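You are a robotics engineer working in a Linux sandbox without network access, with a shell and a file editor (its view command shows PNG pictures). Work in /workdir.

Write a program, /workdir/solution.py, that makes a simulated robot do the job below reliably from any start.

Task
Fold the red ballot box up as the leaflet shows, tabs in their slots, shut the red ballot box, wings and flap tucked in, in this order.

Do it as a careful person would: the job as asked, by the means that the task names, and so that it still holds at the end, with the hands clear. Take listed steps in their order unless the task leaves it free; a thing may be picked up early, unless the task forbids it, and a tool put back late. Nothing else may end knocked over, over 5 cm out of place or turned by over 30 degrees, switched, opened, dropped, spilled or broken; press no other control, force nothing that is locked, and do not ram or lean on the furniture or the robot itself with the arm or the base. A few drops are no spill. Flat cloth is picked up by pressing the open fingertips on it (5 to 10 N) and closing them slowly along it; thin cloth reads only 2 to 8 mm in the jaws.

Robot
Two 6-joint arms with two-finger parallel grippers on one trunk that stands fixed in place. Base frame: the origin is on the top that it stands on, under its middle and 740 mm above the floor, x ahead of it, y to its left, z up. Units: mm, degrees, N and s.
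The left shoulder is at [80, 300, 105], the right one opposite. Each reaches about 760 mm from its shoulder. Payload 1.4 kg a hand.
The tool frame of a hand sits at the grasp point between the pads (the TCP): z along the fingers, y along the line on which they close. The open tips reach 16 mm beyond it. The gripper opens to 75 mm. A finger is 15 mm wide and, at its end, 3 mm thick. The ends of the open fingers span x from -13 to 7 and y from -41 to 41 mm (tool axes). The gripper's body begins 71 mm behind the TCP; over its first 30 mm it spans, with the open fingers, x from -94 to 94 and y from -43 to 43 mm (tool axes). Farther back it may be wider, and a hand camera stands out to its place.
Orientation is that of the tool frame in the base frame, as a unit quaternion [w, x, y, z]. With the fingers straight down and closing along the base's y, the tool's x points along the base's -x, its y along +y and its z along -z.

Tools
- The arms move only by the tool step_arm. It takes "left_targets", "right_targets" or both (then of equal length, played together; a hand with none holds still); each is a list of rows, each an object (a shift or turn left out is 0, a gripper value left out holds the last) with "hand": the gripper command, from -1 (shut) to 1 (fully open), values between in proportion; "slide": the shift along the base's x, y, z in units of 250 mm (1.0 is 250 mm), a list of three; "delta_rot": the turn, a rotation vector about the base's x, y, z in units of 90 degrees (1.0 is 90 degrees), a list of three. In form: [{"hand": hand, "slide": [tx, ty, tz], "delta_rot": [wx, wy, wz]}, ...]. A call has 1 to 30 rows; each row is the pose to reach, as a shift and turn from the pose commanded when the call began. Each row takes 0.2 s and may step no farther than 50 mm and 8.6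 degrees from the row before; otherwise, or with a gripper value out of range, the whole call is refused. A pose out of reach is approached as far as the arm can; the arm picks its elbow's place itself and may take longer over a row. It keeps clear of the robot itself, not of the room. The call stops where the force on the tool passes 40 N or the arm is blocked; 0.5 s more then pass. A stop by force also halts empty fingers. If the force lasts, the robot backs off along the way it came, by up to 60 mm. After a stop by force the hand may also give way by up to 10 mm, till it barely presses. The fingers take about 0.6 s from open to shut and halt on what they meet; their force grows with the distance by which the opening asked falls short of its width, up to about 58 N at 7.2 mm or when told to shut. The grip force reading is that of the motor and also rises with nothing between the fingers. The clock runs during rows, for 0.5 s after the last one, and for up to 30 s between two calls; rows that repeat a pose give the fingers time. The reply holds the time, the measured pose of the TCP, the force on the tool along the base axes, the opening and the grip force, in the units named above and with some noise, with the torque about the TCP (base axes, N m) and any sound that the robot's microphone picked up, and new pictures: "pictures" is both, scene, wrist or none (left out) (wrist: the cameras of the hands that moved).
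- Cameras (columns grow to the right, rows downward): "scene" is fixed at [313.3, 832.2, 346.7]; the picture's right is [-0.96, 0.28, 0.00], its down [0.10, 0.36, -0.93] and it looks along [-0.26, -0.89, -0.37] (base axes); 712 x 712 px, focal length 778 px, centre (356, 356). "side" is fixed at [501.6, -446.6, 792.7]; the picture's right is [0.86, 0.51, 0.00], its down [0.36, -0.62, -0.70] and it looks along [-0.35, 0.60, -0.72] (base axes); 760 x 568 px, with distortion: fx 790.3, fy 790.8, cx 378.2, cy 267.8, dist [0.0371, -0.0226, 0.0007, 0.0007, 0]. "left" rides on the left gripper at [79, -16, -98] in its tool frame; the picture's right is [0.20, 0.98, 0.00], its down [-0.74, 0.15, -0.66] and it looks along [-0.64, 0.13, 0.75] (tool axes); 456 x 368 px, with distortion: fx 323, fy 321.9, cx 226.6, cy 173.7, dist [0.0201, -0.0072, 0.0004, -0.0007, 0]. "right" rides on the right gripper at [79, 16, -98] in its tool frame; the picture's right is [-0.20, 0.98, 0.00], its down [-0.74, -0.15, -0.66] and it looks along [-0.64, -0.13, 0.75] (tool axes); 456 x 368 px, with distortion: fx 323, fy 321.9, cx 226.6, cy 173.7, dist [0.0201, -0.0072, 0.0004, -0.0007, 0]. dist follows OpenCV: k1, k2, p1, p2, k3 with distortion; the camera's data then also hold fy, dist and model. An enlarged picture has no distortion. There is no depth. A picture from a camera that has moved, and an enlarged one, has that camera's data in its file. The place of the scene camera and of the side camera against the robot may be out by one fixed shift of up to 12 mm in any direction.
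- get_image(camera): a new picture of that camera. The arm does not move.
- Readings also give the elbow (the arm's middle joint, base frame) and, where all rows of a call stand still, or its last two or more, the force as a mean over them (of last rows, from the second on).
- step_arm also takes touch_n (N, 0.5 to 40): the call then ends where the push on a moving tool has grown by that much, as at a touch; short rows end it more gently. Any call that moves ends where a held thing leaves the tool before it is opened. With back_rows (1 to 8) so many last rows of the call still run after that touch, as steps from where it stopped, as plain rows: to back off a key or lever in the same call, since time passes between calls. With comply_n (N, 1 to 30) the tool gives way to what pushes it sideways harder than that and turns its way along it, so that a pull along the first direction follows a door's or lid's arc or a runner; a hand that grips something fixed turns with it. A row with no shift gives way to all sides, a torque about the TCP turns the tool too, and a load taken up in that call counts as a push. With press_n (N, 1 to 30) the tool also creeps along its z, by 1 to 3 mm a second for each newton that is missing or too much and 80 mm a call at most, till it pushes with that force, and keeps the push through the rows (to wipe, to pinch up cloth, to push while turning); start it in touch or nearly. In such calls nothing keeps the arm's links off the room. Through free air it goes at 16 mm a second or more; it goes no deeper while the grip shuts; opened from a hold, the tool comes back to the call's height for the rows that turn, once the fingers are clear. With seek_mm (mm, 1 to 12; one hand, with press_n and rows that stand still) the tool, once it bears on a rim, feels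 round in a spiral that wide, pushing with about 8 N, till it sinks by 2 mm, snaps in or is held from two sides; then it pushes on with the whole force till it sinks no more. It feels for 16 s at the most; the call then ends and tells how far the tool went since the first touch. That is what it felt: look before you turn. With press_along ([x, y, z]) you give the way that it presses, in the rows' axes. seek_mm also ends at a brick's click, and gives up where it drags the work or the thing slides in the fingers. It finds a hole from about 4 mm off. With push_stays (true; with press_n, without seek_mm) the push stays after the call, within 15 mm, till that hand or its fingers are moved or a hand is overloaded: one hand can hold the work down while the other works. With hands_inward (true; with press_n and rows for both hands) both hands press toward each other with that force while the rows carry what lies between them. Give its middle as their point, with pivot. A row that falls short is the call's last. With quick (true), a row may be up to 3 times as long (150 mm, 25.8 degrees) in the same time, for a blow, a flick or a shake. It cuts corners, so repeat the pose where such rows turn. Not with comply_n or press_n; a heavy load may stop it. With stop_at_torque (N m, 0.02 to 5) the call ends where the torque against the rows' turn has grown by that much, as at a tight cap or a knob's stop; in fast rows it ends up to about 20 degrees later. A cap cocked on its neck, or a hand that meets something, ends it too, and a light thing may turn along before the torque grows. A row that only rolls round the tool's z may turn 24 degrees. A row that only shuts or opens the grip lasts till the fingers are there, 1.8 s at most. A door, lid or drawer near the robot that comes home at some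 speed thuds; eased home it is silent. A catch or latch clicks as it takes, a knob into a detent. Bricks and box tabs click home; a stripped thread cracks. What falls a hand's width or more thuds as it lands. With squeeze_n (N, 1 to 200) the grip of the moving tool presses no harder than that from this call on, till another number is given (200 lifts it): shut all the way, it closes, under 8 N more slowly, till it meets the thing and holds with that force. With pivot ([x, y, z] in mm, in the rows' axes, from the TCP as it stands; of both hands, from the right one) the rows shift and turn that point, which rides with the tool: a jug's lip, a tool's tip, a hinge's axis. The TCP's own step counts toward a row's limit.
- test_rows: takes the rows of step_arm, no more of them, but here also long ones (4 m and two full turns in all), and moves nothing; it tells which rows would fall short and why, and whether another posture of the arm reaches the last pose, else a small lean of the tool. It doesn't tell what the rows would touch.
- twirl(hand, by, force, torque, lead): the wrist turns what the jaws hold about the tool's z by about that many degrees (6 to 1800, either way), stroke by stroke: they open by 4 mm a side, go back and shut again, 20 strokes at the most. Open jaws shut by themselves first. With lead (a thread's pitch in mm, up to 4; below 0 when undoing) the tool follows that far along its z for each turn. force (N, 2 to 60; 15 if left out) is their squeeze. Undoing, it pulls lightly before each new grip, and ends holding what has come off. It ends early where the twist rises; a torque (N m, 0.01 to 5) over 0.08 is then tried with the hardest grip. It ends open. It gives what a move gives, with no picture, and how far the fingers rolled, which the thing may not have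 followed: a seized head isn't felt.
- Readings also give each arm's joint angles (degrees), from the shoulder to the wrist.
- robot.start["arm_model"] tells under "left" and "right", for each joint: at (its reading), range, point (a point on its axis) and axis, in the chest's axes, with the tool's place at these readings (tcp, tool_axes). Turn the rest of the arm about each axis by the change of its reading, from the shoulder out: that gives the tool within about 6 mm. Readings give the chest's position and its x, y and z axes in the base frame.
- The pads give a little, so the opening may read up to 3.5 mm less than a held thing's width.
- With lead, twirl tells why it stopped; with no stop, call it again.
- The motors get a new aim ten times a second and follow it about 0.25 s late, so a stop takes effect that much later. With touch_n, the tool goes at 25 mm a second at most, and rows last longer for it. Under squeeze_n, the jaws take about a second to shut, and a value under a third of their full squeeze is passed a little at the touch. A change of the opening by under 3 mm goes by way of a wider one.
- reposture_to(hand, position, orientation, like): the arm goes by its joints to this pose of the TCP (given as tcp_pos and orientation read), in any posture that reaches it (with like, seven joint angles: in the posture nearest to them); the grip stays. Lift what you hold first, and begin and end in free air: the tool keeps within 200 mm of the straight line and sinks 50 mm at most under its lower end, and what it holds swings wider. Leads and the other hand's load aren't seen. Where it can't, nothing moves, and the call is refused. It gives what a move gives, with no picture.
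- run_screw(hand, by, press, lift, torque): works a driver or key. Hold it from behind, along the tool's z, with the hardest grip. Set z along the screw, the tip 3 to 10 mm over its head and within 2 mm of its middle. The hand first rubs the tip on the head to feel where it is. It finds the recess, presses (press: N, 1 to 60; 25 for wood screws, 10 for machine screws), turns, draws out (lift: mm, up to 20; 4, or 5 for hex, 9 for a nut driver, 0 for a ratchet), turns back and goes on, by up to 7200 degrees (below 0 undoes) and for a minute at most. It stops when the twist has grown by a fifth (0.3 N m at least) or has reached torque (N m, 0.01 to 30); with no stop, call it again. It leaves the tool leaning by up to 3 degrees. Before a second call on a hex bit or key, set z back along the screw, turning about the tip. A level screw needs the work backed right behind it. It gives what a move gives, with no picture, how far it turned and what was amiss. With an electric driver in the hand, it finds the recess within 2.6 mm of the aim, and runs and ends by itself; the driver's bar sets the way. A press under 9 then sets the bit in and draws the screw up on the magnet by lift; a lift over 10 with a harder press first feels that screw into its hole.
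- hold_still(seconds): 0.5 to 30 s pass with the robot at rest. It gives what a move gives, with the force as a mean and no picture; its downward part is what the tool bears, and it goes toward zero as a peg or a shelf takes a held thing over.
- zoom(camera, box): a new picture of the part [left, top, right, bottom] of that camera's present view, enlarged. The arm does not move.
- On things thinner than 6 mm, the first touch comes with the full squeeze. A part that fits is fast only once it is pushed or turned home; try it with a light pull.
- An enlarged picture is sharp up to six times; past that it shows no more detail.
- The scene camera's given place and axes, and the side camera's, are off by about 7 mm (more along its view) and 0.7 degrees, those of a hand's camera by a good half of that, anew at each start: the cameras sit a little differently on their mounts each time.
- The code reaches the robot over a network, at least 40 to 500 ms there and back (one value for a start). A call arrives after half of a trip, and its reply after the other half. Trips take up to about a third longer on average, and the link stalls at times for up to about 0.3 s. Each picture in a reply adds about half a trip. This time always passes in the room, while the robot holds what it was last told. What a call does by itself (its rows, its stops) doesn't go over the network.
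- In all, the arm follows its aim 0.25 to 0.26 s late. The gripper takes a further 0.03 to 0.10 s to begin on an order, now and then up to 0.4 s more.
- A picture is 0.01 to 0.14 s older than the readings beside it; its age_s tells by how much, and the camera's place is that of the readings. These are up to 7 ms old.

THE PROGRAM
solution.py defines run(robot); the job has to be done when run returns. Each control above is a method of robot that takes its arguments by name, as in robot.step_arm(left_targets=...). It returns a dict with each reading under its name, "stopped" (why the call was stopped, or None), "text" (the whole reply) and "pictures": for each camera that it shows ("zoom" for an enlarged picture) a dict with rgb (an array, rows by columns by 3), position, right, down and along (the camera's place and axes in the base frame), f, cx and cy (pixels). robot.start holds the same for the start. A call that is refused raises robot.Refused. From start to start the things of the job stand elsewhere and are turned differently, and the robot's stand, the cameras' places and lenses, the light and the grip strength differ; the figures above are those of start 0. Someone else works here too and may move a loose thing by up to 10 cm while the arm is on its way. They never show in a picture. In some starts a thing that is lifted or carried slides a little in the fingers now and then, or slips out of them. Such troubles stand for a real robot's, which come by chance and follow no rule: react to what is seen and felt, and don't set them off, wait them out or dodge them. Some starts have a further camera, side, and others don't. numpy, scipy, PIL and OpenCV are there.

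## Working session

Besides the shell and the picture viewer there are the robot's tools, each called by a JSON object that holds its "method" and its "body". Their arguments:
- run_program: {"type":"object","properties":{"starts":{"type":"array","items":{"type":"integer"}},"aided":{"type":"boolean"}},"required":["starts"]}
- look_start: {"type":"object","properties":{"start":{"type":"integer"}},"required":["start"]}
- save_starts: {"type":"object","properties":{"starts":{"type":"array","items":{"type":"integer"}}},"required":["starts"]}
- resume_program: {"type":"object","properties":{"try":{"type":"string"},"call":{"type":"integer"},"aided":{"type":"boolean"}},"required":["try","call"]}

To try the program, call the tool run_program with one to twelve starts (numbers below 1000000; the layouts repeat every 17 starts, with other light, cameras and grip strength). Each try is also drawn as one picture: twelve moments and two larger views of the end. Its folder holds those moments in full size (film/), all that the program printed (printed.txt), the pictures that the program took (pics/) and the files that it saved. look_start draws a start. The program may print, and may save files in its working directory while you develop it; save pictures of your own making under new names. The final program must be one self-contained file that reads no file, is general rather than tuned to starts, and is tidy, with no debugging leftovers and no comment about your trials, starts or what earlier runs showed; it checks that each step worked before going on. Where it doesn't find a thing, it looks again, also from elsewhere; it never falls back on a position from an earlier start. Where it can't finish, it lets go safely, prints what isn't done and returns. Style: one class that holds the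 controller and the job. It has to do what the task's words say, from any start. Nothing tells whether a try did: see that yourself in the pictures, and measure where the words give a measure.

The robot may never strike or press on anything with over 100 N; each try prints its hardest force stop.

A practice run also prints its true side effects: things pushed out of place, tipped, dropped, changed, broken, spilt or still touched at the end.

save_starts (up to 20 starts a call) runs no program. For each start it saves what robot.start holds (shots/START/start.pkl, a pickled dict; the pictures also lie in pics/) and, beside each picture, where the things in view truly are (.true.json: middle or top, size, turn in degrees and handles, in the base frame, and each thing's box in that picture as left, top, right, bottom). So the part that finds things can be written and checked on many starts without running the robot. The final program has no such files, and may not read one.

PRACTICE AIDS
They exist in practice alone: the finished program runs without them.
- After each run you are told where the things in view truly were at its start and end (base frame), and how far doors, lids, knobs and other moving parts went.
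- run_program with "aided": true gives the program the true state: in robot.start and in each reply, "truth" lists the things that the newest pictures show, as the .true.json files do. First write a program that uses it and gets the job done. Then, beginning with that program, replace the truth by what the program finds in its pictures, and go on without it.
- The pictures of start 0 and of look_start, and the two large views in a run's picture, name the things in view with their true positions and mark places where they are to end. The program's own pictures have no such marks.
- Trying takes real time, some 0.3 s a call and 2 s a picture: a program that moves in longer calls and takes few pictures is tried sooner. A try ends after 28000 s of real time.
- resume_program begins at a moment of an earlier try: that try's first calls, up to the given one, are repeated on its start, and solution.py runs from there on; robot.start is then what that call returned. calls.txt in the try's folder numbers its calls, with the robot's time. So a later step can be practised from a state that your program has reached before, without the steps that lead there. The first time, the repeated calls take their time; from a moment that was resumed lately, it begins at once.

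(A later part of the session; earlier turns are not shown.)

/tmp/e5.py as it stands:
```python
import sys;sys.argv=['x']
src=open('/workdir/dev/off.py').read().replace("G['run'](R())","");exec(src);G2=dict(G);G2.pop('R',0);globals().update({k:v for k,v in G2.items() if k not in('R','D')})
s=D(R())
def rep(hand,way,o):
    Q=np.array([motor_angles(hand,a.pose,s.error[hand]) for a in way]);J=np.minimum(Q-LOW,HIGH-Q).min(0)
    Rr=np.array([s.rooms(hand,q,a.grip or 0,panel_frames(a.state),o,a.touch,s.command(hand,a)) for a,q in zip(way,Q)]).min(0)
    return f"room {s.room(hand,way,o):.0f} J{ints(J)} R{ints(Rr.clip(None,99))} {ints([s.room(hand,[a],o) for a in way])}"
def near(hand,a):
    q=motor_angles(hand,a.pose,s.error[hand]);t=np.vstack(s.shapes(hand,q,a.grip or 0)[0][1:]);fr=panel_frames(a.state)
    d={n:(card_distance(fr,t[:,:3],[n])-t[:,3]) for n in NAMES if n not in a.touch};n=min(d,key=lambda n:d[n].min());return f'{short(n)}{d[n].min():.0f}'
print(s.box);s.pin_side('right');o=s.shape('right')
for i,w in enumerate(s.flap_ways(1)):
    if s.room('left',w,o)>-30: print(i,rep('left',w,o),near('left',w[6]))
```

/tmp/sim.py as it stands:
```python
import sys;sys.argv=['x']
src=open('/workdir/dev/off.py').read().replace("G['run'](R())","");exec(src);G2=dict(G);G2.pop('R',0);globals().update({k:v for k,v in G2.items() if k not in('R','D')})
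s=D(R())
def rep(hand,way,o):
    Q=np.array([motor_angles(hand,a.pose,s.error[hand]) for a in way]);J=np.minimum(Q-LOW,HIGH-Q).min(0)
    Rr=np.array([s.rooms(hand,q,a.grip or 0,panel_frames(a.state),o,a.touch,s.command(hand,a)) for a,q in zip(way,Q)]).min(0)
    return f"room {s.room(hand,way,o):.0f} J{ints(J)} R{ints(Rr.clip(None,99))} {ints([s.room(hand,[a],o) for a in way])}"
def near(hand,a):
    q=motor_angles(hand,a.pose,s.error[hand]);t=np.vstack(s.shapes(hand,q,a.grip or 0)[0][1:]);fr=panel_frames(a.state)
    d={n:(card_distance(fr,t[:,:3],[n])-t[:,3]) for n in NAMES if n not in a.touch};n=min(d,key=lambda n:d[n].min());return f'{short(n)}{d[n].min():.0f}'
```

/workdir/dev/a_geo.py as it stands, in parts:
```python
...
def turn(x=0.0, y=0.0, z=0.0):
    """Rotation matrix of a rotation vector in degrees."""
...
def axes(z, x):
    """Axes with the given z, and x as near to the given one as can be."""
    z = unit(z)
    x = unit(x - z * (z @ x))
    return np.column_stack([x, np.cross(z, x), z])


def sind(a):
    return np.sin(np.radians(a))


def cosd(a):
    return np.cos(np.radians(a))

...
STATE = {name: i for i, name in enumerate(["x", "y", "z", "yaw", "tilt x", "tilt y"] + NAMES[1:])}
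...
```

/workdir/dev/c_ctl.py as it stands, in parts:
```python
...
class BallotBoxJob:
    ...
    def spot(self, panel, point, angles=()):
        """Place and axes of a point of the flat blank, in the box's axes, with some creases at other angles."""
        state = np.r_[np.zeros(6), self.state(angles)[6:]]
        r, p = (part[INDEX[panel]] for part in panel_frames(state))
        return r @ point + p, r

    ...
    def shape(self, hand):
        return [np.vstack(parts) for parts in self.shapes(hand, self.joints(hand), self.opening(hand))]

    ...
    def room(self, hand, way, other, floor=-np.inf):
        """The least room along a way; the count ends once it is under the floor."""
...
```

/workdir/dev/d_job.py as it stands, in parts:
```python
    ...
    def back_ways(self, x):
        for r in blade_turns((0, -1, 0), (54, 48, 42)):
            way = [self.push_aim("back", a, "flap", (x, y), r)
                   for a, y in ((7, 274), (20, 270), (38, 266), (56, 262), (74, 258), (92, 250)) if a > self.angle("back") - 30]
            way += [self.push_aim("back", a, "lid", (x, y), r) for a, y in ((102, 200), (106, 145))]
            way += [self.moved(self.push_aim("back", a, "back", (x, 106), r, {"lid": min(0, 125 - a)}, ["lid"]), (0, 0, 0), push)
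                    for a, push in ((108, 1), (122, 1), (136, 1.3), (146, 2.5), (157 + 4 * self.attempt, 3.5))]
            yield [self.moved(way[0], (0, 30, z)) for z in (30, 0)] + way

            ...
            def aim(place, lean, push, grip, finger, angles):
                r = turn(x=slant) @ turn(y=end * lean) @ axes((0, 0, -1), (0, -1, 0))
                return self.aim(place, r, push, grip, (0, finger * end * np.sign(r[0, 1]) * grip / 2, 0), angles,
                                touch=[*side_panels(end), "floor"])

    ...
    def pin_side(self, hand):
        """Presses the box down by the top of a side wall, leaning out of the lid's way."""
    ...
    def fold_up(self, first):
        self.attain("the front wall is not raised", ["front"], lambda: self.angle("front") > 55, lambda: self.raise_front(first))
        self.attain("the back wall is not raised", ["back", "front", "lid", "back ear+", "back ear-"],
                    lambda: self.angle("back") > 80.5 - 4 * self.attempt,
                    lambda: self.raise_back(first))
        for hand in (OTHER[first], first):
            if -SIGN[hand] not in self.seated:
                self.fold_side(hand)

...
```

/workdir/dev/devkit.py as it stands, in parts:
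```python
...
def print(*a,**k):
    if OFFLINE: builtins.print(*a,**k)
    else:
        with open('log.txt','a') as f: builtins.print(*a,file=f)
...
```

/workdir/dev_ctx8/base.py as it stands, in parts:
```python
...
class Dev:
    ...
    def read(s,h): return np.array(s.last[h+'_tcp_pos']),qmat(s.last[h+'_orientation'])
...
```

```bash
cd /workdir; ./lg 059 19 140 236 | grep -v "^ see.*s $" | cut -c1-130 | grep -v "g44\|g2 .*/0 $" | head -42;  for s in 18 23 24 25 27; do echo $s $(grep -o " B=1[0-9][0-9] " runs/059_start$s/log.txt | sort | tail -1) $(grep -A1 "^look" runs/059_start$s/log.txt | grep -o " B=[0-9]* " | head -7 | tr -d '\n'); done
```

```text
 plan right [92,68,51,17,29,24] z [-34,-76,-55] x [94,-28,-20] q [51,17,139,-13,68,56] 0.7s
 lack[-0,-0,-1]off[0,0,0]#145 L[13,-54,44]f[-1,1,2]g2 [198,91,22] -166/8 o+=3 t+=5
 lack[0,-1,-1]off[0,0,0]#146 R[-52,305,21]f[-0,-1,0]g0 [198,91,22] -166/8 
 lack[1,-3,1]off[0,-1,-1]#147 R[-53,277,19]f[-1,2,-0]g0 [197,93,22] -166/8 o+=3 t+=4
 lack[2,-2,2]off[1,-3,-1]#148 R[-54,275,17]f[-1,3,-1]g0 [197,95,22] -165/8 
 lack[1,-5,5]off[0,0,0]#155 R[-53,264,63]f[1,3,-1]g0 [204,101,2] -167/0 F=69 B=10 L=9 P=3
 lack[3,3,-1]off[1,-4,4]#156 R[-55,221,130]f[-1,1,-2]g0 [204,102,2] -167/0 F=69 B=26 L=14 P=5
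 lack[-2,-0,3]off[3,-1,3]#157 R[-50,172,169]f[1,1,-1]g0 [204,102,2] -167/0 F=69 B=45 L=13 P=4
 lack[-5,1,-3]off[1,-2,5]#158 R[-47,112,198]f[0,2,-1]g0 [204,102,2] -167/0 F=69 B=64 L=12 P=4
 lack[-2,0,-4]off[-2,-1,3]#159 R[-50,50,199]f[1,2,0]g0 [204,102,2] -167/0 F=69 B=83 L=11 P=3
 lack[4,3,-12]off[-3,-1,-0]#160 R[-56,26,155]f[-0,2,1]g0 [204,102,2] -167/0 F=69 B=96 L=7
 lack[2,5,-7]off[-1,1,-10]#161 R[-54,30,94]f[-0,1,2]g0 [204,102,2] -167/0 F=69 B=102 L=5
 lack[-1,11,-18]off[0,0,0]#163 R[-51,34,68]f[-0,1,2]g0 [204,102,2] -167/0 F=57 B=106 L=2
 lack[-1,1,-4]off[-0,9,-10]#164 R[-51,33,50]f[-0,1,2]g0 [204,102,2] -167/0 F=57 B=112
 lack[0,-4,4]off[-1,10,-13]#165 R[-52,28,35]f[1,2,4]g0 [204,102,2] -167/0 F=57 B=127
 lack[-0,-6,2]off[-1,7,-10]#166 R[-52,23,31]f[-0,7,10]g0 [204,102,2] -167/0 F=57 B=136 L=-3 be+=-2 be-=-2 w-=-4
 lack[-2,-6,-2]off[-1,2,-8]#167 R[-50,19,27]f[2,13,22]g0 [204,102,2] -167/0 F=57 B=141 L=-12 be+=-12 be-=-12 w-=-5
 lack[-2,-5,-0]off[-3,-3,-10]#168 R[-50,18,25]f[4,17,22]g0 [204,102,2] -167/0 F=57 B=143 L=-15 be+=-18 be-=-18 w-=-5
 lack[-2,-4,1]off[-5,-7,-10]#169 R[-50,16,24]f[5,20,25]g0 [204,102,2] -167/0 F=57 B=146 L=-20 be+=-24 be-=-24 w-=-5
look#179  [204,102,2] -167/0 F=58 B=79 L=-5 be+=-9 be-=-9
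 see x1 ag0.94 least0.57 32s ERR be++14
STEP the front ear is not folded in ['front ear+'] t 350.0 real 382
 lack[3,-3,-3]off[0,0,0]#185 L[-3,-53,27]f[0,-0,0]g2 [241,11,3] -76/1 B=76 L=-5 be+=-9 be-=-9
 lack[3,-2,-1]off[2,-3,-2]#186 L[-3,-55,25]f[-2,0,2]g2 [240,11,2] -75/0 B=75 L=-5 be+=-9 be-=-9
look#200  [239,8,2] -75/0 F=69 B=74 L=-5 be+=-9 be-=-9
 lack[1,-1,-1]off[0,0,0]#207 L[-46,-56,25]f[-1,-0,1]g2 [239,7,2] -75/1 B=73 L=-5 be+=-9 be-=-9
 plan right [87,42,76,75,25,13] z [-64,-0,-77] x [-54,-71,45] q [27,2,140,28,49,60] 0.4s
 lack[-1,-2,-1]off[0,0,0]#215 R[130,-81,22]f[2,-0,-0]g0 [239,7,2] -75/0 
 lack[1,1,3]off[-0,-1,-1]#216 R[134,-60,18]f[-0,-1,-1]g0 [239,7,2] -75/0 B=73 L=-5 fe+=11 be+=-9 be-=-9
 lack[-1,0,-0]off[0,-0,1]#217 R[130,-37,21]f[0,-3,1]g0 [241,8,2] -74/0 B=73 L=-5 fe+=32 be+=-9 be-=-9
 lack[-1,2,-1]off[-0,-0,1]#218 R[118,-26,22]f[2,-1,0]g0 [241,8,2] -74/0 B=73 L=-5 fe+=53 be+=-9 be-=-9
 lack[-0,2,-0]off[-1,2,-0]#219 R[104,-20,21]f[1,-0,1]g0 [241,8,2] -74/0 B=73 L=-5 fe+=82 be+=-9 be-=-9
 lack[0,-1,0]off[-1,3,-0]#220 R[87,-16,21]f[1,1,1]g0 [241,8,2] -74/0 B=73 L=-5 fe+=109 be+=-9 be-=-9
 lack[1,-1,1]off[-1,2,-0]#221 R[72,-23,20]f[1,2,-1]g0 [241,8,2] -74/0 B=73 L=-5 fe+=136 be+=-9 be-=-9
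 lack[0,2,-0]off[-0,1,1]#222 R[61,-37,21]f[1,2,0]g0 [241,8,2] -74/0 B=73 L=-5 fe+=166 be+=-9 be-=-9
look#228 L[-43,-58,25]f[-1,0,4]g2 [241,8,2] -74/0 B=73 L=-5 fe+=86 be+=-9 be-=-9
STEP the back ear is not folded in ['back ear+'] t 485.0 real 553
 plan right [33,114,154,27,19,17] z [-38,32,-87] x [-92,-15,35] q [34,-3,138,13,75,107] 0.4s
 lack[-1,-2,-2]off[0,0,0]#231 R[125,96,13]f[-0,0,0]g0 [241,8,2] -74/0 
 lack[4,3,2]off[-1,-1,-2]#232 R[130,71,14]f[-0,1,-1]g0 [240,8,2] -74/0 B=73 L=-5 fe+=86 be+=5 be-=-9
 lack[2,2,1]off[2,1,0]#233 R[132,54,22]f[0,2,-1]g0 [239,7,3] -75/2 B=74 L=-5 fe+=86 be+=21 be-=-9
 lack[-4,-5,-1]off[4,3,1]#234 R[132,45,28]f[2,3,0]g0 [239,6,4] -76/3 F=92 B=76 L=-5 fe+=86 be+=29 be-=-9
18 B=153 B=84 B=80 B=80 B=78 B=78 B=78 B=85
23 B=159 B=89 B=84 B=82 B=80 B=82 B=90 B=89
24 B=159 B=86 B=81 B=80 B=80 B=80 B=89 B=87
25 B=148 B=84
27 B=148 B=83 B=79 B=78 B=70 B=70 B=84 B=83
```

```bash
cd /workdir; for s in 18 23 24 25 27; do echo $s; grep "g0.* B=1[3-9][0-9] " runs/059_start$s/log.txt | cut -c1-120; done; ./lg 059 19 286 | grep -v "^ see.*s $" | cut -c1-130 | grep "^look\|STEP\|TEXT"
```

```text
18
 lack[-2,-3,-3]off[-3,9,-15]#149 L[54,21,36]f[-1,6,11]g0 [200,-98,2] -14/0 F=55 B=138 L=-5 be+=-6 w+=-5 be-=-6
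 lack[-1,-4,-6]off[-5,6,-17]#150 L[53,17,31]f[-3,13,21]g0 [200,-98,2] -14/0 F=55 B=144 L=-16 be+=-20 w+=-6 be-=-20
 lack[-1,-3,-3]off[-6,3,-22]#151 L[53,15,28]f[-4,15,22]g0 [200,-98,2] -14/0 F=55 B=148 L=-22 be+=-31 w+=-6 be-=-31
 lack[-1,-1,-0]off[-6,1,-25]#152 L[53,13,25]f[-3,15,21]g0 [200,-98,2] -14/0 F=55 B=153 L=-29 be+=-49 w+=-6 be-=-49
23
 lack[1,-3,2]off[1,13,-18]#153 R[-53,26,37]f[2,2,3]g0 [200,93,2] -167/0 F=56 B=130 L=6
 lack[2,-5,-3]off[1,10,-16]#154 R[-54,23,35]f[1,6,11]g0 [200,93,2] -167/0 F=56 B=136 be+=-2 be-=-2 w-=-5
 lack[2,-5,-5]off[3,7,-18]#155 R[-54,17,30]f[3,13,21]g0 [200,93,2] -167/0 F=56 B=144 L=-14 be+=-18 be-=-18 w-=-5
 lack[1,-3,-3]off[4,3,-22]#156 R[-53,16,27]f[3,16,22]g0 [200,93,2] -167/0 F=56 B=147 L=-20 be+=-28 be-=-28 w-=-5
 lack[1,-2,-2]off[5,0,-24]#157 R[-53,15,27]f[3,17,24]g0 [200,93,2] -167/0 F=56 B=149 L=-24 be+=-36 be-=-36 w-=-5
 lack[1,0,3]off[6,-2,-25]#158 R[-53,12,22]f[3,15,20]g0 [200,93,2] -167/0 F=56 B=156 L=-36 be+=-61 be-=-61 w-=-4
 lack[2,1,1]off[7,-1,-23]#159 R[-54,12,24]f[1,14,20]g0 [200,93,2] -167/0 F=55 B=159 L=-40 be+=-71 be-=-71 w-=-4
24
 lack[-1,-4,-1]off[-3,7,-14]#151 L[53,22,33]f[-1,7,13]g0 [194,-94,2] -14/0 F=60 B=137 L=-7 be+=-4 w+=-6 be-=-4
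 lack[-1,-6,-4]off[-4,3,-14]#152 L[53,18,29]f[-3,14,22]g0 [194,-94,2] -14/0 F=60 B=143 L=-17 be+=-17 w+=-6 be-=-17
 lack[-1,-4,-1]off[-4,-1,-17]#153 L[53,16,26]f[-4,17,22]g0 [195,-94,2] -14/0 F=60 B=147 L=-23 be+=-27 w+=-6 be-=-27
 lack[-1,-3,0]off[-5,-4,-18]#154 L[53,15,25]f[-4,18,22]g0 [195,-94,2] -14/0 F=60 B=149 L=-27 be+=-35 w+=-7 be-=-35
 lack[-1,-1,2]off[-5,-6,-18]#155 L[53,14,23]f[-5,17,21]g0 [195,-94,2] -14/0 F=60 B=153 L=-34 be+=-51 w+=-6 be-=-51
 lack[-1,1,3]off[-6,-7,-17]#156 L[53,12,22]f[-2,15,20]g0 [195,-94,2] -14/0 F=60 B=159 L=-44 be+=-71 w+=-5 be-=-71
25
 lack[-0,-5,2]off[0,5,-9]#153 L[52,23,31]f[-1,7,11]g0 [201,-99,2] -14/0 F=60 B=136 L=-5 be+=-3 w+=-6 be-=-3
 lack[1,-6,-4]off[-0,1,-7]#154 L[51,19,29]f[-3,13,21]g0 [201,-99,2] -14/0 F=60 B=141 L=-13 be+=-12 w+=-6 be-=-12
 lack[1,-4,-0]off[1,-4,-11]#155 L[51,17,25]f[-4,18,23]g0 [201,-99,2] -14/0 F=60 B=143 L=-17 be+=-18 w+=-6 be-=-18
 lack[1,-3,0]off[1,-7,-11]#156 L[51,16,24]f[-4,18,23]g0 [201,-99,2] -14/0 F=60 B=146 L=-21 be+=-24 w+=-6 be-=-24
 lack[1,-3,1]off[2,-10,-11]#157 L[51,15,24]f[-5,20,23]g0 [201,-99,2] -14/0 F=60 B=148 L=-24 be+=-29 w+=-6 be-=-29
 lack[1,-2,2]off[3,-12,-9]#158 L[51,15,23]f[-5,20,23]g0 [201,-99,2] -14/0 F=60 B=148 L=-25 be+=-31 w+=-6 be-=-31
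27
 lack[-0,-5,1]off[0,4,-9]#151 L[52,23,32]f[-1,8,10]g0 [197,-99,2] -14/0 F=59 B=137 L=-5 be+=-4 w+=-6 be-=-4
 lack[1,-6,-2]off[0,0,-8]#152 L[51,18,27]f[-3,15,22]g0 [197,-99,2] -14/0 F=59 B=142 L=-15 be+=-15 w+=-6 be-=-15
 lack[1,-4,-1]off[1,-4,-10]#153 L[51,17,25]f[-2,17,23]g0 [197,-99,2] -14/0 F=59 B=145 L=-19 be+=-22 w+=-6 be-=-22
 lack[1,-3,0]off[2,-7,-11]#154 L[51,16,25]f[-3,20,22]g0 [197,-99,2] -14/0 F=59 B=147 L=-23 be+=-28 w+=-6 be-=-28
 lack[1,-3,1]off[3,-10,-10]#155 L[51,15,24]f[-5,20,24]g0 [197,-99,2] -14/0 F=59 B=148 L=-24 be+=-32 w+=-6 be-=-32
look#316 L[-42,-57,25]f[0,-0,4]g2 [239,4,2] -76/0 B=80 L=-5 fe+=86 be+=88 o+=52 t+=40 i+=68 be-=-6
STEP the tabs are not in their slots ['outer+', 'top+', 'inner+'] t 692.5 real 946
look#343 L[-42,-57,25]f[1,-0,3]g2 [238,3,2] -77/0 B=80 L=-5 fe+=86 be+=88 o+=52 t+=40 i+=72 be-=-6
STEP the tabs are not in their slots ['outer+', 'top+', 'inner+'] t 751.8 real 1072
look#370 L[-43,-56,25]f[1,-1,4]g2 [238,1,2] -77/0 B=80 L=-5 fe+=87 be+=88 o+=52 t+=40 i+=72 be-=-6
STEP the tabs are not in their slots ['outer+', 'top+', 'inner+'] t 810.4 real 1202
TEXT 376 ['stopped in row 2 (right hand): the held thing left the tool; the commanded pose is now the measured one']
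look#399 L[-43,-56,25]f[1,-0,2]g2 [236,3,2] -77/0 B=80 L=-5 fe+=87 be+=88 o+=52 t+=40 i+=73 be-=-6
```

```bash
cd /workdir; python3 - <<'E'
p='dev/d_job.py';s=open(p).read()
s=s.replace('"back", (x, 106), r','"back", (x, 111), r').replace("((108, 1), (122, 1), (136, 1.3), (146, 2.5), (157 + 4 * self.attempt, 3.5))","((108, 1), (122, 1), (136, 2), (146, 4.5), (155 + 3 * self.attempt, 5.5))")
s=s.replace('self.angle("back") > 80.5 - 4 * self.attempt','self.angle("back") > 83.5 - 1.5 * self.attempt')
open(p,'w').write(s)
E
cat /tmp/sim.py > /tmp/e5.py; cat >> /tmp/e5.py <<'E'
s.pin_side('right');o=s.shape('right');end=1;b0=s.box.copy()
def ways(slant,x,side,top):
    lean, flap = s.angle("back") + s.angle("lid") - 90, s.angle("flap")
    stages = [(top, 40, lean, flap, 0), (250, 40, lean, flap, 0), (250, 0, -8, 30, 2.5), (250, 0, -20, 107, 3), (250, 40, -10, 58, 0), (310, 40, -10, 58, 0)];way=[]
    for y, grip, lean, angle, force in stages:
        angles = {"lid": 90 + lean - s.angle("back"), "flap": angle}
        place, frame = s.spot("flap", (end * (x - (y - 250) * sind(slant)), y, 0), angles)
        r = frame @ turn(x=max(0, -lean - angle - 3)) @ axes((end * sind(slant), -cosd(slant), 0), (side * end, 0, 0))
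        way.append(s.aim(place, r, (0, force, -1), grip, angles=angles, touch=["flap"]))
    return way
for L,dx,dyaw in ((-7,0,0),(-20,0,0),(5,0,0),(15,0,0),(-7,10,4),(-7,-10,-4)):
    s.box=b0.copy();s.box[STATE['lid']]=L;s.box[0]+=dx;s.box[3]+=dyaw
    res=[(round(s.room('left',ways(*k),o,0)),*k) for k in product((30,38,44,50),(20,0,-25),(-1,),(305,290))]
    print(L,dx,sorted(res)[::-1][:7])
E
python3 /tmp/e5.py
```

```text
-7 0 [(19, 38, 20, -1, 290), (18, 44, 20, -1, 305), (18, 44, 20, -1, 290), (16, 38, 0, -1, 290), (12, 50, 20, -1, 305), (12, 50, 20, -1, 290), (12, 44, 0, -1, 305)]
-20 0 [(18, 44, 20, -1, 290), (17, 44, 20, -1, 305), (12, 50, 20, -1, 305), (12, 50, 20, -1, 290), (12, 44, 0, -1, 305), (12, 44, 0, -1, 290), (10, 38, 20, -1, 290)]
5 0 [(23, 30, 0, -1, 290), (21, 38, 20, -1, 305), (21, 38, 20, -1, 290), (21, 38, 0, -1, 305), (21, 38, 0, -1, 290), (21, 30, -25, -1, 290), (20, 30, 20, -1, 290)]
15 0 [(26, 30, 0, -1, 305), (26, 30, 0, -1, 290), (22, 30, -25, -1, 305), (22, 30, -25, -1, 290), (21, 38, 20, -1, 305), (21, 38, 20, -1, 290), (21, 38, 0, -1, 305)]
-7 10 [(22, 38, 0, -1, 290), (21, 38, 20, -1, 290), (18, 44, 20, -1, 305), (18, 44, 20, -1, 290), (14, 38, -25, -1, 290), (13, 44, 0, -1, 305), (13, 44, 0, -1, 290)]
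-7 -10 [(18, 44, 20, -1, 305), (18, 44, 20, -1, 290), (13, 38, 20, -1, 290), (12, 50, 20, -1, 305), (12, 50, 20, -1, 290), (12, 44, 0, -1, 305), (12, 44, 0, -1, 290)]
```

```bash
cd /workdir && ls && cat mk && wc -l dev/*.py
```

```text
dev
dev_ctx6
dev_ctx8
lg
mk
pics
runs
shots
solution.py
start0
v
#!/usr/bin/env python3
"mk [checkpoint.pkl]: dev build of solution.py from dev/*.py + dev/exp.py"
import sys,base64,zlib,pickle,glob
import numpy
blob='None'
if len(sys.argv)>1:
    f=sorted(glob.glob(f'/workdir/runs/{sys.argv[1]}*/ck_{sys.argv[2]}.pkl'))[-1];b=open(f,'rb').read();blob=repr(base64.b64encode(zlib.compress(b)).decode());print(f,'call',pickle.loads(b)['n'])
src=''.join(open(f'/workdir/dev/{n}.py').read() for n in('a_geo','b_vis','c_ctl','d_job','devkit','exp'))
open('/workdir/solution.py','w').write(src+'\nSTATE_BLOB='+blob+'\n');compile(src,'solution.py','exec')
   413 dev/a_geo.py
   214 dev/b_vis.py
    85 dev/base.py
   574 dev/c_ctl.py
    26 dev/cal1.py
    33 dev/cal2.py
    32 dev/cal3.py
   580 dev/d_job.py
    49 dev/data.py
   129 dev/devkit.py
    32 dev/dry.py
     9 dev/exp.py
     9 dev/exp_full.py
    15 dev/geo.py
    39 dev/kin.py
    17 dev/mont.py
    33 dev/off.py
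    60 dev/old_drag.py
    19 dev/rect.py
     9 dev/t_find.py
   165 dev/vis.py
  2542 total
```

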